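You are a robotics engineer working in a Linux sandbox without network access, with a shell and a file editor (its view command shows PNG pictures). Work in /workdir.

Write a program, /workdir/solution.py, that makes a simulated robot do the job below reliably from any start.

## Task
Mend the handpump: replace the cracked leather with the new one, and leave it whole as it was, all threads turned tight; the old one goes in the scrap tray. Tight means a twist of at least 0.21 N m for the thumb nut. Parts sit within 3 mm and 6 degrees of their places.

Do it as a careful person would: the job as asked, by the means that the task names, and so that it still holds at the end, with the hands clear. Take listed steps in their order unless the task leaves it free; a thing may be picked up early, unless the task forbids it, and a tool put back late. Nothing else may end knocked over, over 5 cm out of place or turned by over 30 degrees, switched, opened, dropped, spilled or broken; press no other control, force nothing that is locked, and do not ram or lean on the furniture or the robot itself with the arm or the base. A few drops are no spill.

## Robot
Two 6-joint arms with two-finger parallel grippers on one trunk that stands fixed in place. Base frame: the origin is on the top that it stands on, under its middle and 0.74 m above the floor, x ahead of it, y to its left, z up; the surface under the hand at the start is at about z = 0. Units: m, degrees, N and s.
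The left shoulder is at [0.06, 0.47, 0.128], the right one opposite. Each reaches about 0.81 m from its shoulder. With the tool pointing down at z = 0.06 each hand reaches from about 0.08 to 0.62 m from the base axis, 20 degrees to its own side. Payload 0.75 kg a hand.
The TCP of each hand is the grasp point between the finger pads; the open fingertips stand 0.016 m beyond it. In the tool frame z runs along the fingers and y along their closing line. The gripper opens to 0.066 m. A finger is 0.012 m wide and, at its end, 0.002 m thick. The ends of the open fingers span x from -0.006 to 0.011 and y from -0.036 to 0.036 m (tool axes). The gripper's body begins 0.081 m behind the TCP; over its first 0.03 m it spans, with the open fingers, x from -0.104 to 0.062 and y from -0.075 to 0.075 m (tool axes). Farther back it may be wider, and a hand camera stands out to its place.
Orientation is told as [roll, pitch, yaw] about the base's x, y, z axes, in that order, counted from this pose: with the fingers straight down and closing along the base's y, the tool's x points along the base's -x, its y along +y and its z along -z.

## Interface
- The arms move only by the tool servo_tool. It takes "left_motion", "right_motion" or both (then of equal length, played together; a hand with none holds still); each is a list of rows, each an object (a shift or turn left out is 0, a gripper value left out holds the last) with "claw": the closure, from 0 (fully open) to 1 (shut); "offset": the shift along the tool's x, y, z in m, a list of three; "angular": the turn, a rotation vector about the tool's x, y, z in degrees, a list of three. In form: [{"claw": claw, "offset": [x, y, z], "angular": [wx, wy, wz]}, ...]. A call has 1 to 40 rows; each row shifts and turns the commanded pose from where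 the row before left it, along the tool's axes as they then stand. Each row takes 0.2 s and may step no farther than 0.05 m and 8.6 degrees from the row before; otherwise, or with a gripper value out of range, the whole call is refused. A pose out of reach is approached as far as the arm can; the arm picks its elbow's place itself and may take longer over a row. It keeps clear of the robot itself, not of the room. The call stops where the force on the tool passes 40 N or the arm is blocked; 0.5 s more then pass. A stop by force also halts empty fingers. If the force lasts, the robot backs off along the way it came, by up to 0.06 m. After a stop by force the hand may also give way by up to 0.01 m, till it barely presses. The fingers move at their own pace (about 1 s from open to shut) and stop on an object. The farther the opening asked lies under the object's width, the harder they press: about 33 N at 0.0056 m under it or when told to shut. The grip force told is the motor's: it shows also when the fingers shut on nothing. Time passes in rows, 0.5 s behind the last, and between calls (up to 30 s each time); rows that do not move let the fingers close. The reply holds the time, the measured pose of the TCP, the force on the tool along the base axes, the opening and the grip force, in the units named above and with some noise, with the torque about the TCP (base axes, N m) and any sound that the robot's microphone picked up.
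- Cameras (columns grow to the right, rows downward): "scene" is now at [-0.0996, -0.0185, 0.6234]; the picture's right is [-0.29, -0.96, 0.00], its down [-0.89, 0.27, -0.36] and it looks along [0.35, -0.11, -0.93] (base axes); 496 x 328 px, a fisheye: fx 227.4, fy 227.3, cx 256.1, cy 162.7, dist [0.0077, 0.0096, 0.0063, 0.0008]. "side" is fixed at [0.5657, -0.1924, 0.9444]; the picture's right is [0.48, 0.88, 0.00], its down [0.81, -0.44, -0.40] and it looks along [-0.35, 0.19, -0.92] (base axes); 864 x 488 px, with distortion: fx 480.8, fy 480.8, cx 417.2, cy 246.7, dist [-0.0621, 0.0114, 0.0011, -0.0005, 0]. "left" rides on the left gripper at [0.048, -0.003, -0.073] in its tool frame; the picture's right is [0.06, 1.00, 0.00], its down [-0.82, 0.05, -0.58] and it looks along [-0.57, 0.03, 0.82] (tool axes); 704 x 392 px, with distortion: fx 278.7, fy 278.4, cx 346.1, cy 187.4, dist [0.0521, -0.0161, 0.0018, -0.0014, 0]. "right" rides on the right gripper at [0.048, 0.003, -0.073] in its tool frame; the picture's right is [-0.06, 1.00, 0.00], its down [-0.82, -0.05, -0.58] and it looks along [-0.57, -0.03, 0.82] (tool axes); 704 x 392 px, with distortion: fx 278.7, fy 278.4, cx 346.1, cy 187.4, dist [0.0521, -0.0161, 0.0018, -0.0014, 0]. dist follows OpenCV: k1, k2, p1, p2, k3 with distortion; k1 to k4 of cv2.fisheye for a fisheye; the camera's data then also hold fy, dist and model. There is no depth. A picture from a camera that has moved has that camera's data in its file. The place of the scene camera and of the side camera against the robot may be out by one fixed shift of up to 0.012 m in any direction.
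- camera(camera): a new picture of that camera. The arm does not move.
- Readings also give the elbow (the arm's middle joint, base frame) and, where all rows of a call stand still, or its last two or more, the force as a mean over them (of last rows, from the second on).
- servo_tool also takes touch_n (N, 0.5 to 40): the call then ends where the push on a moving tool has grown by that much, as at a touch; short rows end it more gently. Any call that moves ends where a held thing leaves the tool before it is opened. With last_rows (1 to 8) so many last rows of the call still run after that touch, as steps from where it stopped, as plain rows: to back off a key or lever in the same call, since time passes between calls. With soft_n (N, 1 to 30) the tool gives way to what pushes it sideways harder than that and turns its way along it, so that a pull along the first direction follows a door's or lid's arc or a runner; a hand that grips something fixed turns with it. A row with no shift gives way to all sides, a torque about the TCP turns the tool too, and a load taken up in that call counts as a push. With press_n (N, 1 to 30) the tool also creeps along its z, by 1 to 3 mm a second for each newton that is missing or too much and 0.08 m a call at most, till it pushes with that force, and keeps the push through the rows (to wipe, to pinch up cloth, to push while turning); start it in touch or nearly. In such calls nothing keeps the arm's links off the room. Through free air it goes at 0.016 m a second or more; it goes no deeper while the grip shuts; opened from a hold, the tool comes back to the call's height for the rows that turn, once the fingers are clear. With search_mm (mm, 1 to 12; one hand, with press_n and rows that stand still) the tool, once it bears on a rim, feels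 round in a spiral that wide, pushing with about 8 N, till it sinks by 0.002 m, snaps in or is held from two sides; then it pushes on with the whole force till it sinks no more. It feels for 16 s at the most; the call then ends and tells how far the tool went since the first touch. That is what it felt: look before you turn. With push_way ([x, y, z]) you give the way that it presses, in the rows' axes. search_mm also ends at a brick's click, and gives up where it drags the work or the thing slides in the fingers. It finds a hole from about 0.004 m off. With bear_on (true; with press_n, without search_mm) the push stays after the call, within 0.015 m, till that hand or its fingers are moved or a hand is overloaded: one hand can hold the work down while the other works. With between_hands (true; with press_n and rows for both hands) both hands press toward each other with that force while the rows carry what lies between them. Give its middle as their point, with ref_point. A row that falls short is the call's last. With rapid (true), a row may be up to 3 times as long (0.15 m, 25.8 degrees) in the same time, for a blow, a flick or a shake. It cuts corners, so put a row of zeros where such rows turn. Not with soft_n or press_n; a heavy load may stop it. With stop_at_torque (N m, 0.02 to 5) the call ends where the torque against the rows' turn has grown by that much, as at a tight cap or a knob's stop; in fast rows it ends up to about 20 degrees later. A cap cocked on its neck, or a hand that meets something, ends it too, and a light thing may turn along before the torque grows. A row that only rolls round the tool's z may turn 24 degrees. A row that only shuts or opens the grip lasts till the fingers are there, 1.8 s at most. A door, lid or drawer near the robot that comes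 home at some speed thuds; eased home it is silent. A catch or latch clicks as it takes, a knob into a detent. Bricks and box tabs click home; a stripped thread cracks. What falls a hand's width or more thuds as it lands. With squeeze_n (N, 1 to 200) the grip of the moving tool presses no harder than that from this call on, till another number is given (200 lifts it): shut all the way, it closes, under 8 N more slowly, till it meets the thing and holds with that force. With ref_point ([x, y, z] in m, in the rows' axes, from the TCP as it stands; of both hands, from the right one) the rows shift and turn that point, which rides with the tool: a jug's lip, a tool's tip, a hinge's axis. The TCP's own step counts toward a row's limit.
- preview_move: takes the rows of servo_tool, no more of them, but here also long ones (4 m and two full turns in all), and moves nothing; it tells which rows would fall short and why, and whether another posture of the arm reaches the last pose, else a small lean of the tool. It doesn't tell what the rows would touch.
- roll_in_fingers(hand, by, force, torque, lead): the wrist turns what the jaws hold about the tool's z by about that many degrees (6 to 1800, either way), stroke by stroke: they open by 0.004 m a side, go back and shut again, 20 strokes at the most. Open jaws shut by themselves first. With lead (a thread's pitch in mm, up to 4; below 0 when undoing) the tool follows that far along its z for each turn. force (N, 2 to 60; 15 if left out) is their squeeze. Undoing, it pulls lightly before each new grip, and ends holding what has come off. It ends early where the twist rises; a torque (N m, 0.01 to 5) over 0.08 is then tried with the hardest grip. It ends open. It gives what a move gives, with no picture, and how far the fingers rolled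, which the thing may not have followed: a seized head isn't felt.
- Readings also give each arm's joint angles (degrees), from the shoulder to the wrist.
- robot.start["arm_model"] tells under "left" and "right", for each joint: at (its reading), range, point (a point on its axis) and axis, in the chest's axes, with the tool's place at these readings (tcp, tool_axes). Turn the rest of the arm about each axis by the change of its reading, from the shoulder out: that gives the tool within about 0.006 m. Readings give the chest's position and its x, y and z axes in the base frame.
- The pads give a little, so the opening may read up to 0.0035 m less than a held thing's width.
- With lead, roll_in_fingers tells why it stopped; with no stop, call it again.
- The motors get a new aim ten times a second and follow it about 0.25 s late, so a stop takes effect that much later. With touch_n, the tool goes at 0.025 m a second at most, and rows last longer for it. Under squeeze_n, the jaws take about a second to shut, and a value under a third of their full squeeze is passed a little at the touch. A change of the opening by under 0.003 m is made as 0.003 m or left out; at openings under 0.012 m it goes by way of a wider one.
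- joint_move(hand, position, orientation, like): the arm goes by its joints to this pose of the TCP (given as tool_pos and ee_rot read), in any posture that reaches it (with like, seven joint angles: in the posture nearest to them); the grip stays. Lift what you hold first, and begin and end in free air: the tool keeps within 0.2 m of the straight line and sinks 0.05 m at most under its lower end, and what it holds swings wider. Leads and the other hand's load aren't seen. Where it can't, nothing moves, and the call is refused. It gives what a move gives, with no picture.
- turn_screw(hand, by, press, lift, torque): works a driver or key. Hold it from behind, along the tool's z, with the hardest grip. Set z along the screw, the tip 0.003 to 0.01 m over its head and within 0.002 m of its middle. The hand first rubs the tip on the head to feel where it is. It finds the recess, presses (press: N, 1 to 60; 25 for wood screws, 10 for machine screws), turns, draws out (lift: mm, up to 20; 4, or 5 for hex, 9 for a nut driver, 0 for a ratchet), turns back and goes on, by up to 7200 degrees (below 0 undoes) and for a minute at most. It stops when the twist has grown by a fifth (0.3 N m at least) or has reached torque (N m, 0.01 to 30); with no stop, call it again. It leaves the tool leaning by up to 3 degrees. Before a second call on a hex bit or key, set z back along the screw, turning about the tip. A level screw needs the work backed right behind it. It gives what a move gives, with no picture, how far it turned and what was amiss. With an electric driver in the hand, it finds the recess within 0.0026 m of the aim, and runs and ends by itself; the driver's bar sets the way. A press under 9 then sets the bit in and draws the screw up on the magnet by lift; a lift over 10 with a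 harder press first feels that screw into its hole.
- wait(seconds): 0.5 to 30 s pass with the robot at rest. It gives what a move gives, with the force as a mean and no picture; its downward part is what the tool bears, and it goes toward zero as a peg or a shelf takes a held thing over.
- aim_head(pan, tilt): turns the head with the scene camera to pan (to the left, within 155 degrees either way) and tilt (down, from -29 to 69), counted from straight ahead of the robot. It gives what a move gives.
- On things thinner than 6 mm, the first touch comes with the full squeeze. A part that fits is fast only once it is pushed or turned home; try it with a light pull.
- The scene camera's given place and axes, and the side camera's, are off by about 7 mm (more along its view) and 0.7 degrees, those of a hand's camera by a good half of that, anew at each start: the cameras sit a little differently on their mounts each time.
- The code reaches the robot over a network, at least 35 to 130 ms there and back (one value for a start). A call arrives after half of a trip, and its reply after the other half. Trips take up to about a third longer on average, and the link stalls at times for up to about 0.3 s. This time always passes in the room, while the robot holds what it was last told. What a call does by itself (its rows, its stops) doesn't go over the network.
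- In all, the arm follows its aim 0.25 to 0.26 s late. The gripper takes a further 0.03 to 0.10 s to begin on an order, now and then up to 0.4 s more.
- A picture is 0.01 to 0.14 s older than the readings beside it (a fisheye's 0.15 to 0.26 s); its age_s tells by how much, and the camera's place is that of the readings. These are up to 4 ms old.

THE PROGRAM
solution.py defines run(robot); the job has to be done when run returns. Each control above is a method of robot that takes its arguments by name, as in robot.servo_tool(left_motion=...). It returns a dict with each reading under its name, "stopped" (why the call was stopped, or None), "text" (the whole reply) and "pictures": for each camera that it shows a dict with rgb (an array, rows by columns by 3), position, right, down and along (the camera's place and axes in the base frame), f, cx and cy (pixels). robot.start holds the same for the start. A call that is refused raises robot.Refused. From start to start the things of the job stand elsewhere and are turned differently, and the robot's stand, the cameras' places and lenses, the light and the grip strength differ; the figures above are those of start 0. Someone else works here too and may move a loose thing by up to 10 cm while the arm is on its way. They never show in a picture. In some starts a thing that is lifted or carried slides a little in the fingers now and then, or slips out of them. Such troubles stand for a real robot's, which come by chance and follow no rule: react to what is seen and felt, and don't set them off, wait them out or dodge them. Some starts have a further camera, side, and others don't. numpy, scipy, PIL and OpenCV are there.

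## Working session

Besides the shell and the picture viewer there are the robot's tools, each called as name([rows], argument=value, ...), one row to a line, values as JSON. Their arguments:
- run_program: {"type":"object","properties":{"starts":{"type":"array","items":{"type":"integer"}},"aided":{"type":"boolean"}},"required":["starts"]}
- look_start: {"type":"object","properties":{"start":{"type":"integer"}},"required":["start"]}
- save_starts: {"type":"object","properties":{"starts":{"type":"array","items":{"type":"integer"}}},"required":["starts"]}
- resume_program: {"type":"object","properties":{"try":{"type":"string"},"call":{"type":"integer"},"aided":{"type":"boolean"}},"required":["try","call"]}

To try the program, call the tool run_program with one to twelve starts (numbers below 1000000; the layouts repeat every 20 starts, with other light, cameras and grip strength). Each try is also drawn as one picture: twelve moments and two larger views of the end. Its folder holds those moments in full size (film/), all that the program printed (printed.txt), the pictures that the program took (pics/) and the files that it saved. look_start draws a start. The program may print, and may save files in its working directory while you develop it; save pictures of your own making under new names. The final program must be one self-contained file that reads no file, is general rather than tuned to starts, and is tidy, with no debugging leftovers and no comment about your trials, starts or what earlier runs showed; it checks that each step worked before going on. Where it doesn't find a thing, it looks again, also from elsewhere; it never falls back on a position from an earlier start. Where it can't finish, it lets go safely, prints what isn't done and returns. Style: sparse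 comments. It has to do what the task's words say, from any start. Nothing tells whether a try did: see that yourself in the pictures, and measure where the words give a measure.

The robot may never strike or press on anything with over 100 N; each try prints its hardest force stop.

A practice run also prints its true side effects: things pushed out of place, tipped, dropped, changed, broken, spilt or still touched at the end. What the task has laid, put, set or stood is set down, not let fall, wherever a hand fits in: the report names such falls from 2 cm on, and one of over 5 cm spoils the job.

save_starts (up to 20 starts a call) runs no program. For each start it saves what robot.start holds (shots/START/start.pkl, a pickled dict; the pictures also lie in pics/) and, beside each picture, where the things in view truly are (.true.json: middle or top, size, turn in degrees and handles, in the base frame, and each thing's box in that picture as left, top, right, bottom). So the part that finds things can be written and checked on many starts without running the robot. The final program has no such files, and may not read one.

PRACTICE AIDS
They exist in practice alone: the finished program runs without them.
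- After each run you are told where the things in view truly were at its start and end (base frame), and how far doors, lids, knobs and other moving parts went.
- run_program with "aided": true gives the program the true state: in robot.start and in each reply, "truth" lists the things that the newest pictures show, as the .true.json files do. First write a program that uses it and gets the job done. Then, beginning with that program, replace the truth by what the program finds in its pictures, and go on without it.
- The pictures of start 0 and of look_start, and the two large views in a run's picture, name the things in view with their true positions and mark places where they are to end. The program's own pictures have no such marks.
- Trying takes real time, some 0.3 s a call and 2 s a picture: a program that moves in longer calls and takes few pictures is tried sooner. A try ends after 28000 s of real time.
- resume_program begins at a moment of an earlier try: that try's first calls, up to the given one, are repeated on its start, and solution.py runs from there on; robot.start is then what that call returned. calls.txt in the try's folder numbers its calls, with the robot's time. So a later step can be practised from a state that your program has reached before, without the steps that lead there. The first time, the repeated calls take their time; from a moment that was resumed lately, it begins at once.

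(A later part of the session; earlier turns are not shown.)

```bash
cd /workdir && cat src/b_world.py src/b_xfind.py src/c_kin.py
```

```text
# ---------------------------------------------------------------- shapes of the things
# The pump's frame: on the table under the valve's pin, x away from the spout, y along the studs.
# Each part's frame is the middle of its underside.

STUD_Y, STUD_TOP, PIN_TOP, SEAT_TOP, BARREL_FOOT, FLANGE_TOP = 0.064, 0.159, 0.064, 0.042, 0.030, 0.142
LEATHER_HEIGHT, NUT_HEIGHT, HANDLE_HEIGHT, PEG_SHOULDER, TRAY_FLOOR = 0.005, 0.016, 0.1397, 0.020, 0.004
FINGERTIP = 0.0166


def lozenge(middle, end):
    """Outline of a flange: a round middle and a round ear at each stud."""
    bend = np.arcsin((middle - end) / STUD_Y)
    arcs = [(middle, 0, -bend, bend), (end, STUD_Y, bend, np.pi - bend),
            (middle, 0, np.pi - bend, np.pi + bend), (end, -STUD_Y, np.pi + bend, 2 * np.pi - bend)]
    return np.array([(radius * np.cos(a), y + radius * np.sin(a))
                     for radius, y, first, last in arcs for a in np.linspace(first, last, 11 if y else 6)])


def disc(radius, z0, z1, colour, edges='tbs', at=(0, 0), **more):
    return Solid(circle(radius, *at, 36 if radius > 0.006 else 16), z0, z1, colour, edges, **more)


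def dot(radius, z, colour, at=(0, 0)):
    return disc(radius, z, z + 1e-4, colour, 't', at)


def rod(radius, z0, z1, tip, colour, tip_colour, at=(0, 0)):
    return [disc(radius, z0, z1 - 0.002, colour, 's', at),
            disc(radius, z1 - 0.002, z1, tip_colour, 't', at, top=circle(tip, *at, 16))]


def level(height):
    """The frame for a solid that lies along x."""
    return pose(height * Z, rot(90 * Y))


def block(x0, x1, y, z0, z1):
    return Solid(box(x0, x1, -y, y), z0, z1, 'finger', '')


def finger_shape(opening):
    solids = []
    for side in (-1, 1):
        def section(x0, x1, y0, y1):
            return box(x0, x1, *sorted((side * (opening / 2 + y0), side * (opening / 2 + y1))))
        waist = section(-0.0173, 0.0181, 0.0043, 0.0222)
        solids += [Solid(waist, -0.03, FINGERTIP, 'finger', 'ts', top=section(-0.0013, 0.0087, 0, 0.0018)),
                   Solid(section(-0.03, 0.026, 0.007, 0.03), -0.085, -0.03, 'finger', '', top=waist),
                   Solid(section(0.01, 0.032, 0.005, 0.028), -0.068, -0.05, 'finger', '')]
    return solids


def barrel_shape(stroke):
    return [disc(0.029, 0, 0.1028, 'red', 's'),
            Solid(lozenge(0.0307, 0.0146), 0.1028, 0.1114, 'red'),
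            *(dot(0.0051, 0.1114, 'hole', at) for at in STUDS),
            disc(0.008, -0.058, -0.025, 'red', 's', frame=level(0.0836)),
            disc(0.009, 0.06, 0.088, 'red', '', (-0.066, 0)),
            disc(0.0095, 0.1114, 0.12, 'brass', ''),
            disc(0.003, 0.12, HANDLE_HEIGHT + stroke, 'steel', ''),
            disc(0.0091, -0.0315, 0.0315, 'wood', 's', frame=level(HANDLE_HEIGHT + stroke))]


def leather_shape(colour):
    return [disc(0.022, 0, LEATHER_HEIGHT, colour, 't'), dot(0.0036, LEATHER_HEIGHT, 'bore')]


def moved(solids, frame):
    """The solids as they lie in the frame's outer frame."""
    out = [copy.copy(solid) for solid in solids]
    for solid in out:
        solid.low, solid.high = apply(frame, solid.low), apply(frame, solid.high)
        solid.along, solid.normals = solid.along @ frame[:3, :3].T, solid.normals @ frame[:3, :3].T
        solid.offsets = solid.offsets + solid.normals @ frame[:3, 3]
    return out


def skin(solids):
    """Points all over the solids' faces."""
    points = []
    for solid in solids:
        run = np.r_[0, np.cumsum(np.linalg.norm(solid.along, axis=1))]
        height = norm(solid.high[0] - solid.low[0])
        pitch = np.clip(run[-1] / 40, 0.003, 0.016)
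        index = np.interp(np.arange(0, run[-1], pitch), run, np.arange(len(run)))
        rings = [solid.at(index, index * 0 + share) for share in np.linspace(0, 1, int(height / max(pitch, 0.006)) + 2)]
        middle = solid.high.mean(0)
        shares = np.arange(0, 1, max(pitch, 0.006) / np.linalg.norm(solid.high - middle, axis=1).max())
        points += rings + [middle + (rings[-1] - middle) * share for share in shares]
    points = np.vstack(points)
    return points[np.unique(np.round(points / 0.003), axis=0, return_index=True)[1]]


STUDS = (0, STUD_Y), (0, -STUD_Y)
BASE = [Solid(box(-0.0797, 0.0596, -0.1096, 0.1096), 0.001, 0.0172, 'wood'),
        Solid([(-0.0748, 0), (-0.0627, -0.0095), (-0.0627, 0.0095)], 0.0172, 0.0173, 'paint', 't'),
        Solid(lozenge(0.0398, 0.0148), 0.019, 0.0292, 'iron'),
        disc(0.036, 0.0292, 0.034, 'iron', ''),
        disc(0.017, 0.0292, SEAT_TOP, 'brass', 't', side='shade'),
        *(dot(0.0033, SEAT_TOP, 'bore', apply(pose(turn=rot((30 + 60 * k) * Z)), 0.0095 * X)[:2]) for k in range(6)),
        *rod(0.0028, SEAT_TOP, PIN_TOP, 0.0017, 'knurl', 'brass'),
        *(solid for at in STUDS for solid in rod(0.0037, 0.0292, STUD_TOP, 0.0029, 'steel', 'thread', at))]
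NUT = [disc(0.0148, 0, NUT_HEIGHT, 'brass', 'ts', side='knurl'), dot(0.0043, NUT_HEIGHT, 'bore')]
WEIGHT = [disc(0.016, 0, 0.007, 'brass', 't', side='shade'), disc(0.009, 0.007, 0.024, 'brass', 'ts', side='knurl'),
          dot(0.0034, 0.024, 'bore')]
PEG_BOARD = [Solid(box(-0.03, 0.03, -0.028, 0.028), 0, 0.0084, 'wood'), disc(0.008, 0.0084, PEG_SHOULDER, 'wood', ''),
             disc(0.003, PEG_SHOULDER, 0.024, 'wood', '')]
TRAY = [Solid(box(-0.052, 0.052, -0.041, 0.041), 0, 0.025, 'tin', 't', top=box(-0.0547, 0.0547, -0.044, 0.044))]
LEAFLET = [Solid(box(-0.094, 0.096, -0.21, 0.21), 0, 0.275, 'paper', top=box(0.016, 0.018, -0.21, 0.21))]
HAND = [block(-0.03, 0.032, 0.076, -0.125, -0.079), block(-0.065, -0.03, 0.02, -0.135, -0.095),
        block(-0.11, -0.055, 0.023, -0.14, -0.09), block(-0.03, 0.04, 0.035, -0.225, -0.125),
        block(0.03, 0.064, 0.018, -0.09, -0.057)]
FOREARM = [block(-0.04, 0.04, 0.04, -0.03, 0.32)]
TRUNK = [disc(0.045, 0, 0.03, 'finger'), disc(0.025, 0, 0.4, 'finger', top=circle(0.025, -0.08)),
         *(disc(radius, 0, 0.11, 'finger', at=(x, y)) for radius, x in ((0.11, 0.06), (0.09, -0.08)) for y in (-0.47, 0.47))]


# ---------------------------------------------------------------- finding things by their colours

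TABLE, RED, WARM, GREY, PALE = range(5)
UNSEEN = 0.6, 0.1, 0.1, 0.1, 0.1


def tones(colours):
    """How much each colour is the table's, red, warm (wood, brass, leather), grey and pale, each from 0 to 1."""
    def above(value, edge, width):
        return np.clip((value - edge) / width + 0.5, 0, 1)
    r, g, b = np.moveaxis(np.asarray(colours, np.float32) + 5, -1, 0)
    cool = (b - r) / (r + g + b)
    table, hot = above(cool, 0.1, 0.05), above(-cool, 0.1, 0.07)
    red, plain = hot * above((r - g) / (r - b + 1e-3), 0.8, 0.15), 1 - table - hot
    return np.stack([table, red, hot - red, 0.99 * plain, plain * above(g, 140, 40)], -1)


def corners(solids):
    return np.vstack([ring for solid in solids for ring in (solid.low, solid.high)])


def marks(solids, eye, pitch):
    """Points that show from the eye on a thing and on the table at its foot, and the tone to expect at each."""
    shadow = corners(solids)
    shadow = eye + (shadow - eye) * eye[2] / np.maximum(eye[2] - shadow[:, 2:], 0.3 * eye[2])
    spans = [np.arange(np.floor(low / pitch) - 3, np.ceil(high / pitch) + 4) * pitch
             for low, high in zip(shadow.min(0)[:2], shadow.max(0)[:2])]
    grid = np.stack(np.meshgrid(*spans, [0]), -1)[:, :, 0]
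    points = grid.reshape(-1, 3)
    rays = unit(points - eye)
    depth, colour, which = cast([(solids, pose(-eye))], rays)
    hit = which >= 0
    points[hit] = eye + rays[hit] * depth[hit, None]
    from_any, from_foot = (cv2.distanceTransform(np.uint8(~part).reshape(grid.shape[:2]), cv2.DIST_L2, 3).ravel()
                           for part in (hit, hit & (points[:, 2] < 0.07)))
    keep = hit | ((from_any > 1.2) & (from_foot < 3))
    return points[keep], tones(colour[keep]).argmax(1)


class TopView:
    """A picture's tones laid out over the table, within `reach` of a place. Known bodies are left out."""

    def __init__(self, picture, camera, middle, reach, cell, known=()):
        self.picture, self.camera, self.middle, self.cell = picture, camera, np.r_[middle[:2], 0], cell
        steps = np.arange(-reach, reach, cell)
        self.grid = np.stack(np.meshgrid(steps, steps, [0]), -1)[:, :, 0] + self.middle
        self.layers, colours = {}, picture.smooth
        bluish = colours[colours[..., 2] > 1.1 * colours[..., 0] + 5]
        if len(bluish) > 0.02 * picture.size.prod():
            colours = colours * np.median(unit(np.array(COLOURS['table'])) / unit(bluish + 1), 0)
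        self.tones = tones(colours)
        hidden = np.zeros(colours.shape[:2], np.uint8)
        for solids, frame in known:
            for solid in solids:
                seen = apply(frame, skin([solid]))
                seen = seen[seen[:, 2] > 0.3 * np.linalg.norm(seen, axis=1)]
                if len(seen):
                    cv2.fillConvexPoly(hidden, cv2.convexHull(picture.pixels(seen).astype(np.int32)), 1)
        self.tones[cv2.dilate(hidden, np.ones((3, 3))) > 0] = UNSEEN

    def layer(self, tone, height):
        if (tone, height) not in self.layers:
            pixels = self.picture.pixels(apply(inv(self.camera), self.grid + height * Z)).astype(np.float32)
            self.layers[tone, height] = cv2.remap(self.tones[..., tone].copy(), pixels, None, cv2.INTER_LINEAR, borderValue=UNSEEN[tone])
        return self.layers[tone, height]

    def score(self, solids, pitch):
        points, expected = marks(solids, self.camera[:3, 3] - self.middle, pitch)
        heights, counts = np.round(points[:, 2] / 0.015) * 0.015, np.bincount(expected)
        weights = counts[expected] ** -0.5 / np.sqrt(counts).sum()
        cells = np.round(points[:, :2] / self.cell).astype(int)
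        half, score = np.abs(cells).max(), 0
        for tone, height in set(zip(expected, heights)):
            chosen, kernel = (expected == tone) & (heights == height), np.zeros((2 * half + 1,) * 2, np.float32)
            np.add.at(kernel, tuple(cells[chosen].T[::-1] + half), weights[chosen])
            score += cv2.filter2D(self.layer(tone, height), -1, kernel, borderType=cv2.BORDER_CONSTANT)
        return score

    def find(self, solids, stances):
        """The three best places for a thing on the table in one of these stances, each with its score from 0 to 1."""
        size = np.ptp(corners(solids)[:, :2], axis=0).min()
        scores = np.array([self.score(moved(solids, stance), max(size / 12, self.cell)) for stance in stances])
        best, found = scores.max(0), []
        for _ in range(3):
            row, column = np.unravel_index(best.argmax(), best.shape)
            found.append((float(best[row, column]), shifted(stances[scores[:, row, column].argmax()], self.grid[row, column])))
            best[np.linalg.norm(self.grid - self.grid[row, column], axis=-1) < 0.7 * size] = 0
        return found


def headings(first, last, step):
    return [pose(turn=rot(angle * Z)) for angle in range(first, last, step)]

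# ---------------------------------------------------------------- the arm's joints

LINKS = np.array([(0, 0, 0), (0, 0, 0), (0.0595, 0, 0.3), (0, 0, 0.2), (0, 0, 0.1), (0, 0, 0.1048), (0, 0, 0.095)])
MASSES = ((1, (0.02, 0, 0.2), 0.8), (2, (0, 0, 0.1), 0.32), (3, (0, 0, 0.05), 0.41), (4, (0, 0, 0.04), 0.11), (5, (-0.015, 0, 0), 0.6))


def spin(axis, angle):
    c, s = np.cos(np.radians(angle)), np.sin(np.radians(angle))
    return np.array([[c, 0, s], [0, 1, 0], [-s, 0, c]] if axis == 'y' else [[c, -s, 0], [s, c, 0], [0, 0, 1]])


class Chain:
    def __init__(self, start, hand):
        model = start['arm_model'][hand]
        self.shoulder = np.add(start['chest position'], model['point'][1])
        self.sense = np.sign(model['axis'][0][2])
        self.limits = np.delete(model['range'], 2, 0).T

    def frames(self, joints):
        """The frames of the six links and of the tool."""
        frame, out = pose(self.shoulder), []
        for link, axis, angle in zip(LINKS, 'zyyzyzz', [*joints, 0]):
            frame = frame @ pose(link, spin(axis, angle * self.sense if axis == 'z' else angle))
            out.append(frame)
        return out

    def axes(self, frames):
        return np.array([f[:3, 1] if axis == 'y' else f[:3, 2] * self.sense for f, axis in zip(frames, 'zyyzyz')])

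    def jacobian(self, frames):
        """How the tool moves for each degree of each joint."""
        axes = self.axes(frames)
        return np.c_[np.radians(np.cross(axes, frames[6][:3, 3] - [f[:3, 3] for f in frames[:6]])), axes].T

    def loads(self, frames):
        """The torque of the arm's weight at each joint."""
        places = np.array([apply(frames[link], place) for link, place, _ in MASSES])
        forces = np.array([-9.81 * mass * Z for _, _, mass in MASSES])
        return np.array([np.cross(places[max(k - 1, 0):] - frames[k][:3, 3], forces[max(k - 1, 0):]).sum(0) @ axis
                         for k, axis in enumerate(self.axes(frames))])

    def solve(self, tool, near):
        """The joint angles for a tool pose that lie nearest to `near`, or None out of reach."""
        wrist = apply(tool, [0, 0, -LINKS[5:, 2].sum()]) - self.shoulder
        upper, fore, length = norm(LINKS[2]), LINKS[3:5, 2].sum(), norm(wrist)
        if not 0.1 < length < upper + fore - 1e-5:
            return None
        crank = np.degrees(np.arctan2(LINKS[2, 0], LINKS[2, 2]))
        bend = np.degrees(np.arccos((length ** 2 - upper ** 2 - fore ** 2) / (2 * upper * fore)))
        rise = np.degrees(np.arccos((length ** 2 + upper ** 2 - fore ** 2) / (2 * upper * length)))
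        swing, lift = heading(wrist), np.degrees(np.arccos(wrist[2] / length)) - rise - crank
        rest = (spin('z', swing) @ spin('y', lift + bend + crank)).T @ tool[:3, :3]
        roll, pitch, twist = heading(rest[:2, 2]), np.degrees(np.arccos(np.clip(rest[2, 2], -1, 1))), heading(rest[2, :2] * [-1, 1])
        options = [np.array([swing * self.sense, lift, bend + crank, (roll + flip) * self.sense, pitch * sign, (twist + flip) * self.sense])
                   for flip, sign in ((0, 1), (180, -1))]
        return min((near + wrap(option - near) for option in options), key=lambda joints: np.abs(joints - near)[3:5].sum())

    def room(self, joints):
        """Degrees left to the nearest end of a joint, to the stretched elbow or to the straight wrist."""
        return min((joints - self.limits[0]).min(), (self.limits[1] - joints).min(), joints[2] - 14, joints[4] - 10)
```

```bash
cd /workdir && cat src/d_rig.py src/e_space.py
```

```text
# ---------------------------------------------------------------- the robot, and where its hands truly are

FULL_OPENING = 0.066
DRAG = np.array([0.14, 0.88, 0.3, 0.12, 0.12, 0.12])  # how far a joint that has slid trails its aim
JUMP = np.array([0.12, 0.24, 0.18, 0.3, 0.3, 0.3])  # the least that a sticking joint moves
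LEVERS = np.array([8.0, 8.0, 6.0, 3.5, 3.5, 0.8])  # mm at the fingers for each degree
NEUTRAL = np.array([0.0, 0, 60, 0, 90, 0])
ARM_DOUBT = np.r_[1.2, 1.0, 1.0, 2.5, 2.5, 2.5, 0.003, 0.003, 0.004, 0.3, 0.3, 0.3, 0.1, 0.1, [0.001] * 3, [0.15] * 3]
DOUBT = np.r_[0.015, 0.015, 2.0, ARM_DOUBT, ARM_DOUBT]
OFFSETS, MOUNT, SAG, REST = slice(0, 6), slice(6, 12), slice(12, 14), slice(14, 20)


class Rig:
    """Keeps a Kalman filter over the pump's place and each arm's errors, fed by the fits of the pictures.

    An arm's errors: an offset of each joint, the camera's seat on the hand, the sag of shoulder and
    elbow under load, and a rest that holds only near the present pose. Poses are in the pump's frame.
    """

    def __init__(self, robot):
        self.robot, self.reply = robot, robot.start
        self.state, self.cover = np.zeros(len(DOUBT)), np.diag(DOUBT ** 2)
        self.arms = [Arm(self, hand, 3 + k * len(ARM_DOUBT)) for k, hand in enumerate(HANDS)]
        for arm in self.arms:
            arm.errors[SAG] = 0.03, 0.2

    def call(self, name, **arguments):
        try:
            reply = getattr(self.robot, name)(**arguments)
        except self.robot.Refused as refusal:
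            raise Trouble(f'the robot refused a call ({refusal})')
        if 'left_tool_pos' in reply:
            self.reply = reply
            for arm in self.arms:
                arm.read(arm.told(reply))
        return reply

    def picture(self, camera):
        return Picture(self.call('camera', camera=camera)['pictures'][camera])

    def base(self):
        """The robot's base frame."""
        return inv(pose((*self.state[:2], 0), spin('z', self.state[2])))

    def learn(self, predict, fit_with, accept):
        """Fits the pose that predict() gives from the state, and takes the result in if it is accepted."""
        frame, slope = predict(), np.zeros((6, len(self.state)))
        for k, step in enumerate(0.01 * DOUBT):
            self.state[k] += step
            slope[:, k] = gap(predict(), frame) / step
            self.state[k] -= step
        cover = slope @ self.cover @ slope.T
        fit = fit_with(frame, cover)
        if not accept(fit):
            return False
        gain = self.cover @ slope.T @ np.linalg.inv(cover)
        self.state += gain @ gap(fit.frame, frame)
        self.cover -= gain @ (cover - fit.cover) @ gain.T
        self.cover = (self.cover + self.cover.T) / 2
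        return True


class Arm:
    def __init__(self, rig, hand, first):
        self.rig, self.hand, self.chain = rig, hand, Chain(rig.reply, hand)
        self.span = slice(first, first + len(ARM_DOUBT))
        self.seat, self.held = None, None
        self.read(self.told(rig.reply))
        self.restart()
        self.seen_at = self.joints
        self.home = self.chain.solve(pose((0.24, 0.42 * np.sign(self.chain.shoulder[1]), 0.32), DOWN), NEUTRAL)

    @property
    def errors(self):
        return self.rig.state[self.span]

    @property
    def opening(self):
        return self.rig.reply[self.hand + '_grip_width']

    @property
    def force(self):
        """The upward force on the tool."""
        return self.rig.reply[self.hand + '_wrist_force'][2]

    def told(self, reply):
        turn = Rotation.from_euler('xyz', reply[self.hand + '_ee_rot'], degrees=True).as_matrix()
        return pose(reply[self.hand + '_tool_pos'], turn @ DOWN)

    def read(self, tool):
        near = np.delete(self.rig.reply[self.hand + '_joint angles'], 2)
        joints = self.chain.solve(tool, near)
        self.joints = near if joints is None else joints
        frames, weight = self.chain.frames(self.joints), self.held.weight if self.held else 0
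        self.load = (self.chain.loads(frames) - weight * np.degrees(self.chain.jacobian(frames)[2]))[1:3]

    def bend(self):
        return self.errors[OFFSETS] + np.r_[0, self.errors[SAG] * self.load, 0, 0, 0]

    def frames(self, joints):
        """Where the links and the tool truly are at these readings."""
        frames = self.chain.frames(joints + self.bend())
        return self.rig.base() @ np.array(frames[:6] + [nudged(frames[6], self.errors[REST])])

    def tool(self):
        return self.frames(self.joints)[6]

    def mount(self):
        return nudged(self.seat, self.errors[MOUNT])

    def camera(self):
        return self.tool() @ self.mount()

    def joints_for(self, tool, near=NEUTRAL):
        """The readings at which the tool truly is at that pose, or None."""
        bend = self.bend()
        joints = self.chain.solve(nudged(inv(self.rig.base()) @ tool, -self.errors[REST]), near + bend)
        return None if joints is None else joints - bend

    def forget(self):
        """Lets the local rest of the error fade by how far the arm went since its last picture."""
        share = np.exp(-(0.02 + norm((self.joints - self.seen_at) * LEVERS) / 80))
        rest = np.arange(self.span.start, self.span.stop)[REST]
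        self.rig.state[rest] *= share
        self.rig.cover[rest] *= share
        self.rig.cover[:, rest] *= share
        self.rig.cover[rest, rest] += (1 - share ** 2) * ARM_DOUBT[REST] ** 2
        self.seen_at = self.joints

    def picture(self):
        picture = self.rig.picture(self.hand)
        if self.seat is None:
            self.seat = inv(self.told(self.rig.reply)) @ picture.told
        self.read(picture.told @ inv(self.seat))
        self.forget()
        return picture

    def send(self, aims, rest=0, **options):
        """Commands a chain of joint aims, one row each, then some still rows. Tells what stopped it, if anything."""
        tools = [self.chain.frames(joints)[6] for joints in [self.aim] + aims]
        steps = [inv(a) @ b for a, b in zip(tools, tools[1:])] + [np.eye(4)] * rest
        rows = [{'offset': step[:3, 3].tolist(), 'angular': rotvec(step).tolist()} for step in steps]
        for first in range(0, len(rows), 40):
            reply = self.rig.call('servo_tool', **{self.hand + '_motion': rows[first:first + 40]}, **options)
            self.aim = aims[min(first + 40, len(aims)) - 1]
            stop = reply['stopped'] or ('out of reach' in reply['text'] and 'out of reach')
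            if stop:
                self.restart()
            if self.held and self.opening < 0.4 * self.held.grip.width:
                thing = self.let_go()
                thing.lost = True
                raise Trouble(f'the {thing.name} slipped out of the fingers')
            if stop:
                return stop
        return None

    def restart(self):
        """After a move whose last aim is not known."""
        self.aim, self.lead = self.joints.copy(), np.zeros(6)

    def follow(self, path, rest=1, free=True):
        """Goes along joint readings, aiming each joint ahead by its sag and friction.

        In free air the lag that is left at the end tells the sag, and nothing may stop the arm.
        """
        aims, joints, start, way = [], self.joints, self.joints, np.zeros(6)
        for point in path:
            going = np.abs(point - joints) > 0.3 * JUMP
            way, joints = np.where(going, np.sign(point - joints), way), np.where(going, point, joints)
            aims.append(joints + self.lead + way * DRAG)
        if len(path) == 1:
            aims[0] += way * np.maximum(0.3 * JUMP - way * (aims[0] - self.aim), 0)
        stop = self.send(aims, rest)
        if free:
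            if stop:
                raise Trouble(f'the {self.hand} arm was stopped ({stop})')
            lag = self.aim - self.joints
            slid = (way != 0) & (np.abs(self.joints - start) > 0.5 * JUMP)
            self.lead = np.where(slid, lag - way * DRAG, np.clip(self.lead, lag - DRAG - JUMP, lag + DRAG + JUMP))
        return stop

    def move(self, goal, pace=0.01, rest=1, free=True):
        """Goes straight to a pose."""
        start, path = self.tool(), [self.joints]
        way = gap(goal, start)
        count = int(np.ceil(max(norm(way[:3]) / pace, norm(way[3:]) / 5, 1)))
        for k in range(count):
            path.append(self.joints_for(nudged(start, way * (k + 1) / count), path[-1]))
            if path[-1] is None or self.chain.room(path[-1]) < 0:
                raise Trouble(f'the {self.hand} arm does not reach far enough')
        return self.follow(path[1:], rest, free)

    def settle(self, goal, side=0.6, height=1.5, turn=0.8, point=(0, 0, 0), tries=12):
        """Brings a point of the tool to where it is at the goal pose, within so many mm and degrees.

        Each try moves those joints whose jumps are likely to leave the least error.
        """
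        if norm(gap(goal, self.tool()) / [0.004, 0.004, 0.004, 3, 3, 3]) > 1:
            self.move(goal)
        scale = 1 / np.array([side / 1000, side / 1000, height / 1000, turn, turn, turn])
        for attempt in range(tries):
            frames = self.frames(self.joints)
            frames[6] = frames[6] @ pose(point)
            miss = gap(goal @ pose(point), frames[6]) * scale
            if max(norm(miss[:2]), abs(miss[2]), norm(miss[3:])) < 1 + 0.05 * attempt:
                return
            slope, options = self.chain.jacobian(frames) * scale[:, None], []
            for chosen in np.array(list(itertools.product((0, 1), repeat=6)))[1:]:
                move = np.linalg.lstsq(slope * chosen, miss, rcond=1e-4)[0]
                move = chosen * np.sign(move) * np.clip(np.abs(move), JUMP, 4)
                options.append((norm(miss - slope @ move) ** 2 + norm(slope * chosen * 0.4 * JUMP) ** 2, move))
            move = min(options, key=lambda option: option[0])[1]
            count = int(max(np.abs(move * LEVERS).max() / 10, np.abs(move).sum() / 5)) + 1
            self.follow([self.joints + move * (k + 1) / count for k in range(count)])

    def push(self, goal, beyond, step=0.002, give=0.003, force=25):
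        """Goes straight up or down to a pose and somewhat beyond it, in short steps, until something holds it back.

        Tells how far it stays from the pose.
        """
        left = goal[2, 3] - self.tool()[2, 3]
        way = np.sign(left)
        for short in np.arange(abs(left) - step, -beyond - step, -step):
            stop = self.move(shifted(goal, -way * short * Z), step / 2, rest=2, free=False)
            left = way * (goal[2, 3] - self.tool()[2, 3])
            if stop or left - short > give or -way * self.force > force:
                break
        return left

    def relax(self):
        self.follow([self.joints], free=False)

    def twist(self, angle, pace=20, **options):
        """Turns the last joint alone, until it stands so far clockwise."""
        way = np.eye(6)[5] * (angle * self.chain.sense - self.aim[5])
        count = int(abs(way[5]) / pace) + 1
        return self.send([self.aim + way * (k + 1) / count for k in range(count)], **options)

    def open(self, width, squeeze=200):
        claw = float(np.clip(1 - width / FULL_OPENING, 0, 1))
        if self.rig.call('servo_tool', **{self.hand + '_motion': [{'claw': claw}]}, squeeze_n=squeeze)['stopped']:
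            self.restart()

    def hold(self, thing):
        thing.frame, thing.holder, thing.seated, self.held = inv(self.tool()) @ thing.frame, self, False, thing

    def let_go(self):
        thing = self.held
        thing.frame, thing.holder, self.held = thing.pose, None, None
        return thing


# ---------------------------------------------------------------- things, and the room between them

Grip = collections.namedtuple('Grip', 'height pad width opening squeeze')
SWEEP = np.array([9.0, 9.0, 7.0, 4.0, 4.0, 2.0])  # mm at the hand's farthest corner for each degree
FAR, BEST = 0.05, 21.0


class Thing:
    """`frame` is the thing's pose on the table or in its holder's tool; `seated` says that it sits on the pump.

    A grip names the height at which it is held, the point of the pads that goes there, its width there,
    and the opening and squeeze to use. `tilts` are the ways it may come to lie.
    """

    def __init__(self, name, solids, grip=None, tilts=(0,), round=True, weight=0.0):
        self.name, self.grip, self.tilts, self.round, self.weight = name, grip, tilts, round, weight
        self.frame, self.holder, self.seated, self.lost = pose(), None, False, True
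        self.shape(solids)

    def shape(self, solids):
        self.solids, self.points = solids, skin(solids)
        self.radius = float(np.linalg.norm(self.points[:, :2], axis=1).max())

    @property
    def pose(self):
        return self.holder.tool() @ self.frame if self.holder else self.frame

    def spins(self):
        return headings(0, 360, 15) if self.round else [pose()]

    def stances(self):
        """The poses in which it may lie on the table."""
        stances = []
        for angle in self.tilts:
            tipped = pose(turn=rot(angle * Y))
            points = apply(tipped, self.points)
            tipped = shifted(tipped, [-points[:, 0].mean() * (angle != 0), 0, -points[:, 2].min()])
            stances += [turn @ tipped for turn in (headings(0, 360, 15) if angle or not self.round else [pose()])]
        return stances


class Hull:
    """Six-sided solids, for telling how near points come to them."""

    def __init__(self, solids):
        self.normals, self.offsets = np.vstack([s.normals for s in solids]), np.hstack([s.offsets for s in solids])
        self.corners = corners(solids)
        self.middle, self.half = (self.corners.max(0) + self.corners.min(0)) / 2, np.ptp(self.corners, axis=0) / 2 + FAR

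    def distance(self, frame, points):
        local = (points - frame[:3, 3]) @ frame[:3, :3]
        local = local[(np.abs(local - self.middle) < self.half).all(1)]
        if not len(local):
            return FAR
        return min(FAR, (self.normals @ local.T - self.offsets[:, None]).reshape(-1, 6, len(local)).max(1).min())

    def lowest(self, frame):
        return (self.corners @ frame[2, :3]).min() + frame[2, 3]


def bounds(solid):
    (x0, y0, z0), (x1, y1, z1) = corners([solid]).min(0), corners([solid]).max(0)
    return Solid(box(x0, x1, y0, y1), z0, z1, 'finger')


class Space:
    """The room that an arm, with its fingers so far open and with what it holds, has among some points."""

    def __init__(self, arm, points, opening, held=None):
        self.arm, self.points = arm, points
        self.fingers, self.hand, self.forearm = Hull(finger_shape(opening)), Hull(HAND), Hull(FOREARM)
        self.load = held and Hull(moved([bounds(solid) for solid in held.solids], held.frame))

    def clearance(self, joints, table=True):
        frames = self.arm.frames(joints)
        low = [self.fingers] + [self.load] * bool(self.load)
        return min(self.forearm.distance(frames[2], self.points), self.hand.lowest(frames[6]),
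                   *(hull.distance(frames[6], self.points) for hull in low + [self.hand]),
                   *(hull.lowest(frames[6]) for hull in low if table))

    def rate(self, tool, rise):
        """How well the arm can work at a pose and straight over it, up to BEST."""
        path = []
        for height in (rise, 0, 0.008, (0.008 + rise) / 2):
            path.append(self.arm.joints_for(shifted(tool, height * Z), path[0] if path else NEUTRAL))
            if path[-1] is None or self.arm.chain.room(path[-1]) < 7:
                return -np.inf
        if self.clearance(path[1], False) < 0.001:
            return -np.inf
        clear = min(self.clearance(path[k], False) for k in (0, 2, 3))
        room = min(map(self.arm.chain.room, path[:2]))
        return 0.3 * min(room, 30) + 600 * min(clear, 0.02) if clear > 0.004 else -np.inf

    def leg(self, start, end, least):
        """The cost of going straight in the joints, and the least clearance on the way."""
        length = norm((end - start) * SWEEP)
        clear = []
        for share in np.linspace(0, 1, int(length / 14) + 2):
            clear.append(self.clearance(start + share * (end - start)))
            if clear[-1] < least:
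                return np.inf, 0.0
        return 20 + length * np.mean(1 + np.maximum((0.04 - np.array(clear)) / 0.008, 0) ** 2), min(clear)

    def route(self, goal):
        """Legs (joints at the end, least clearance) from where the arm is to the goal's joints."""
        arm = self.arm
        nodes = [arm.joints, goal]
        for joints in nodes + [(arm.joints + goal) / 2]:
            frames = arm.frames(joints)
            inward = unit((frames[0] - frames[6])[:3, 3] * [1, 1, 0])
            for way, far in itertools.product((Z, -frames[6][:3, 2], Z + inward, 0.3 * Z + X, 0.3 * Z - X), (0.04, 0.09, 0.16)):
                via = arm.joints_for(shifted(frames[6], far * unit(way)), joints)
                if via is not None and arm.chain.room(via) > 5 and self.clearance(via) > 0.012 \
                        and min(norm((via - node) * SWEEP) for node in nodes) > 25:
                    nodes.append(via)
        ends = min(self.clearance(nodes[0]), self.clearance(goal))
        nodes, least, known = np.array(nodes), min(0.008, ends - 0.002), {}
        costs = 40 + 1.6 * np.linalg.norm((nodes[:, None] - nodes) * SWEEP, axis=-1)
        while True:
            total, before = dijkstra(costs, indices=1, return_predecessors=True)
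            if not np.isfinite(total[0]):
                raise Trouble(f'the {arm.hand} arm finds no clear way')
            path = [0]
            while path[-1] != 1:
                path.append(before[path[-1]])
            legs = list(zip(path, path[1:]))
            if all(leg in known for leg in legs):
                return [(nodes[b], known[a, b]) for a, b in legs]
            a, b = next(leg for leg in legs if leg not in known)
            costs[a, b], known[a, b] = self.leg(nodes[a], nodes[b], least)
            costs[b, a], known[b, a] = costs[a, b], known[a, b]
```

```bash
cd /workdir && cat src/f_bench.py
```

```text
# ---------------------------------------------------------------- looking and getting about

HEAD_VIEWS = (-12, 62), (15, 66), (-35, 55)


class Bench:
    def __init__(self, robot):
        self.rig = Rig(robot)
        self.arms, self.overview = self.rig.arms, None
        flat = Grip(0.0025, (0.0037, 0, 0.013), 0.044, 0.056, 20)
        knurled = Grip(0.008, (0, 0, 0.013), 0.0296, 0.046, 200)
        self.base = Thing('pump', BASE, round=False)
        self.barrel = Thing('barrel', barrel_shape(0), Grip(HANDLE_HEIGHT, (0.002, 0, 0.0073), 0.018, 0.04, 200), round=False, weight=3.0)
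        self.nuts = [Thing(f'{side} thumb nut', NUT, knurled, (0, 90)) for side in HANDS]
        self.weight = Thing('weight', WEIGHT, Grip(0.0155, (0.003, 0, 0.012), 0.018, 0.036, 200), (0, 112))
        self.cracked = Thing('cracked leather', leather_shape('cracked'), flat)
        self.leather = Thing('new leather', leather_shape('leather'), flat)
        self.pegs = Thing('peg board', PEG_BOARD, round=False)
        self.tray = Thing('scrap tray', TRAY, round=False)
        self.tray.points = self.tray.points[(np.abs(self.tray.points[:, :2]) > [0.049, 0.039]).any(1)]
        self.leaflet = Thing('leaflet', LEAFLET, round=False)
        self.seats = {self.base: pose(), self.barrel: pose(BARREL_FOOT * Z), self.cracked: pose(SEAT_TOP * Z),
                      self.weight: pose((SEAT_TOP + LEATHER_HEIGHT) * Z),
                      **{nut: pose((*at, FLANGE_TOP)) for nut, at in zip(self.nuts, STUDS)}}
        for thing, seat in self.seats.items():
            thing.frame, thing.seated, thing.lost = seat, True, False
        self.things = [*self.seats, self.leather, self.pegs, self.tray, self.leaflet]
        self.trunk, self.on_peg = skin(TRUNK), True

    def standing(self, *but):
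        return [thing for thing in self.things if not (thing.lost or thing.holder or thing in but)]

    def obstacles(self, *but):
        return np.vstack([apply(self.rig.base(), self.trunk)] + [apply(thing.frame, thing.points) for thing in self.standing(*but)])

    def bodies(self, camera, arm, *but):
        """What else there is before a camera: the things, the robot, and the fingers of the arm that bears it."""
        bodies = [(thing.solids, inv(camera) @ thing.frame) for thing in self.standing(*but)]
        if arm is None:
            return bodies + [(TRUNK, inv(camera) @ self.rig.base())]
        if arm.held and arm.held not in but:
            bodies.append((arm.held.solids, inv(arm.mount()) @ arm.held.frame))
        return bodies + [(finger_shape(arm.opening), inv(arm.mount()))]

    def fit(self, picture, camera, arm, thing, frame, cover):
        """Fits a thing near a pose, which for a held thing is in the tool's frame."""
        others, outer = self.bodies(camera, arm, thing), inv(arm.mount() if thing.holder else camera)
        return Fit(picture, thing.solids, frame, cover, lambda at: outer @ at, lambda at: others)

    def refit(self, picture, arm, thing):
        """Corrects a thing's pose from a hand's picture. Tells whether it shows there."""
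        if thing.holder:
            covers = spread((1.5, 0.7, 1.5), (1.5, 3, 1.5)), spread((4, 1, 4), (5, 15, 6))
        elif thing.seated:
            covers = spread((0.8, 0.8, 2), (0.7, 0.7, 1)), spread((2, 2, 5), (2, 2, 2))
        else:
            covers = spread((3, 3, 2), (0.7, 0.7, 2)), spread((10, 10, 3), (1, 1, 8))
        fits = []
        for cover in covers:
            fits.append(self.fit(picture, arm.camera(), arm, thing, thing.frame, cover))
            if fits[-1].support > 0.7 and fits[-1].surprise < 3:
                break
        best = max(fits, key=lambda fit: fit.support - 0.01 * fit.surprise)
        if best.support < 0.45 or best.count < 12:
            return False
        thing.frame = best.frame
        return True

    def look(self, arm, *things):
        """Takes a picture, corrects the arm by the pump in it, then these things. Tells whether they all showed.

        With no things named, it tells whether the pump showed.
        """
        picture = arm.picture()
        shown = {arm.held: self.refit(picture, arm, arm.held)} if arm.held else {}
        fixed = [thing for thing in self.standing(*things) if thing.seated]
        solids = [solid for thing in fixed for solid in moved(thing.solids, thing.frame)]
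        pump = self.rig.learn(arm.camera,
                              lambda frame, cover: Fit(picture, solids, frame, cover, inv, lambda at: self.bodies(at, arm, *fixed)),
                              lambda fit: fit.support > 0.45 and fit.count > 30 and fit.surprise < 7)
        return all([shown[thing] if thing in shown else self.refit(picture, arm, thing) for thing in things]) if things else pump

    def travel(self, arm, goal):
        """Goes through free air to these joint readings, with the other arm out of the way."""
        for other in self.arms:
            if other is not arm:
                self.park(other)
        if goal is None:
            raise Trouble(f'the {arm.hand} arm does not reach far enough')
        self.drive(arm, goal)

    def drive(self, arm, goal):
        for end, clear in Space(arm, self.obstacles(), arm.opening, arm.held).route(goal):
            way, pace = end - arm.joints, np.clip(800 * clear, 10, 30)
            count = int(max(norm(way * SWEEP) / pace, np.abs(way).sum() / 6)) + 1
            arm.follow([arm.joints + way * (k + 1) / count for k in range(count)])

    def park(self, arm):
        if np.abs(arm.joints - arm.home).max() > 5:
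            self.drive(arm, arm.home)

    def vantages(self, arm, target, distance):
        """Joint readings from which the hand's camera sees a point, each from another side, the best first."""
        space, mount, options = Space(arm, self.obstacles(), arm.opening, arm.held), arm.mount(), []
        sight = apply(mount, distance * unit(Z - 0.3 * Y))
        for yaw, lean in itertools.product(range(0, 360, 20), (0, -10, 10, -20, 20, -35)):
            joints = arm.joints_for(pose(target, spin('z', yaw) @ spin('y', lean) @ DOWN) @ pose(-sight))
            if joints is not None and arm.chain.room(joints) > 10 and space.clearance(joints) > 0.035:
                options.append((abs(lean) + 0.1 * abs(joints[5] - arm.joints[5]), yaw, joints))
        taken = []
        for _, yaw, joints in sorted(options, key=lambda option: option[0]):
            if all(abs(wrap(yaw - other)) > 50 for other in taken):
                taken.append(yaw)
                yield joints

    def nearest_arm(self, place):
        return min(self.arms, key=lambda arm: norm(apply(self.rig.base(), arm.chain.shoulder) - place))

    def head_picture(self, view):
        for arm in self.arms:
            self.park(arm)
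        self.rig.call('aim_head', pan=view[0], tilt=view[1])
        self.rig.call('wait', seconds=0.6)
        return self.rig.picture('scene')

    def table_view(self, picture, known):
        base = self.rig.base()
        return TopView(picture, base @ picture.told, apply(base, 0.35 * X), 0.6, 0.006, known)

    def sightings(self, picture, thing, masked=True):
        """Likely poses of a thing in a picture from the head."""
        camera = self.rig.base() @ picture.told
        known = self.bodies(camera, None, thing)
        found = self.table_view(picture, known if masked else known[-1:]).find(thing.solids, thing.stances())
        return [self.fit(picture, camera, None, thing, frame, spread((6, 6, 1), (0.3, 0.3, 5))).frame
                for score, frame in found if score > 0.62 and apply(inv(self.rig.base()), frame[:3, 3])[0] > 0.02]

    def survey(self):
        """Finds the pump and the other things from the head, and sets each arm's errors by its own pictures."""
        self.rig.call('wait', seconds=1)
        for arm in self.arms:
            arm.open(FULL_OPENING)
            self.sight_fingers(arm)
            arm.move(arm.frames(arm.home)[6], 0.025)
            self.sight_fingers(arm)
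        parts = self.standing()
        whole = Thing('pump', [solid for thing in parts for solid in moved(thing.solids, thing.frame)], round=False)
        for thing in parts:
            thing.lost = True
        for view in HEAD_VIEWS:
            picture = self.head_picture(view)
            found = self.sightings(picture, whole)
            if found:
                break
        else:
            raise Trouble('the pump was not found')
        self.rig.state[:3] = *found[0][:2, 3], heading(found[0][:, 0])
        for thing in parts:
            thing.lost = False
        for thing in (self.leaflet, self.tray, self.pegs):
            for frame in self.sightings(picture, thing, thing is not self.leaflet)[:1]:
                thing.frame, thing.lost = frame, False
        self.overview = self.table_view(picture, self.bodies(self.rig.base() @ picture.told, None))
        for arm in self.arms[::-1]:
            self.sight_pump(arm)

    def sight_fingers(self, arm):
        picture = arm.picture()
        self.rig.learn(arm.mount, lambda frame, cover: Fit(picture, finger_shape(arm.opening), frame, cover, inv, lambda at: []),
                       lambda fit: fit.support > 0.5)

    def sight_pump(self, arm):
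        views = 0
        for distance in (0.29, 0.26, 0.33):
            for joints in itertools.islice(self.vantages(arm, 0.09 * Z, distance), 3):
                self.travel(arm, joints)
                views += self.look(arm)
                if views == 2:
                    return
        raise Trouble(f'the pump does not show from the {arm.hand} hand')

    def scan(self, thing, place, views):
        """Searches round a place from a hand."""
        arm = self.nearest_arm(place)
        for joints in itertools.islice(self.vantages(arm, place, 0.25 + thing.radius), views):
            self.travel(arm, joints)
            self.look(arm)
            picture, camera = arm.picture(), arm.camera()
            view = TopView(picture, camera, place, 0.18, 0.003, self.bodies(camera, arm, thing))
            fits = [self.fit(picture, camera, arm, thing, frame, spread((4, 4, 2), (1.5, 1.5, 8)))
                    for score, frame in view.find(thing.solids, thing.stances()) if score > 0.55]
            best = max(fits, key=lambda fit: fit.support, default=None)
            if best and best.support > 0.5 and best.count > 12:
                thing.frame, thing.lost, thing.seated = best.frame, False, False
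                return True
        return False

    def seek(self, thing):
        """Finds a thing anew: from over its last place, then from the head, then from other sides."""
        if thing is self.leather and self.on_peg:
            self.seek(self.pegs)
            thing.frame = self.pegs.frame @ pose(PEG_SHOULDER * Z)
            thing.lost = not self.look(self.nearest_arm(thing.frame[:3, 3]), thing)
            self.on_peg = not thing.lost
            if self.on_peg:
                return
        thing.lost, last = True, thing.frame[:3, 3] * [1, 1, 0]
        if self.scan(thing, last, 1):
            return
        for view in HEAD_VIEWS:
            if any(self.scan(thing, frame[:3, 3], 2) for frame in self.sightings(self.head_picture(view), thing)):
                return
        if not self.scan(thing, last, 6):
            raise Trouble(f'the {thing.name} was not found')
```

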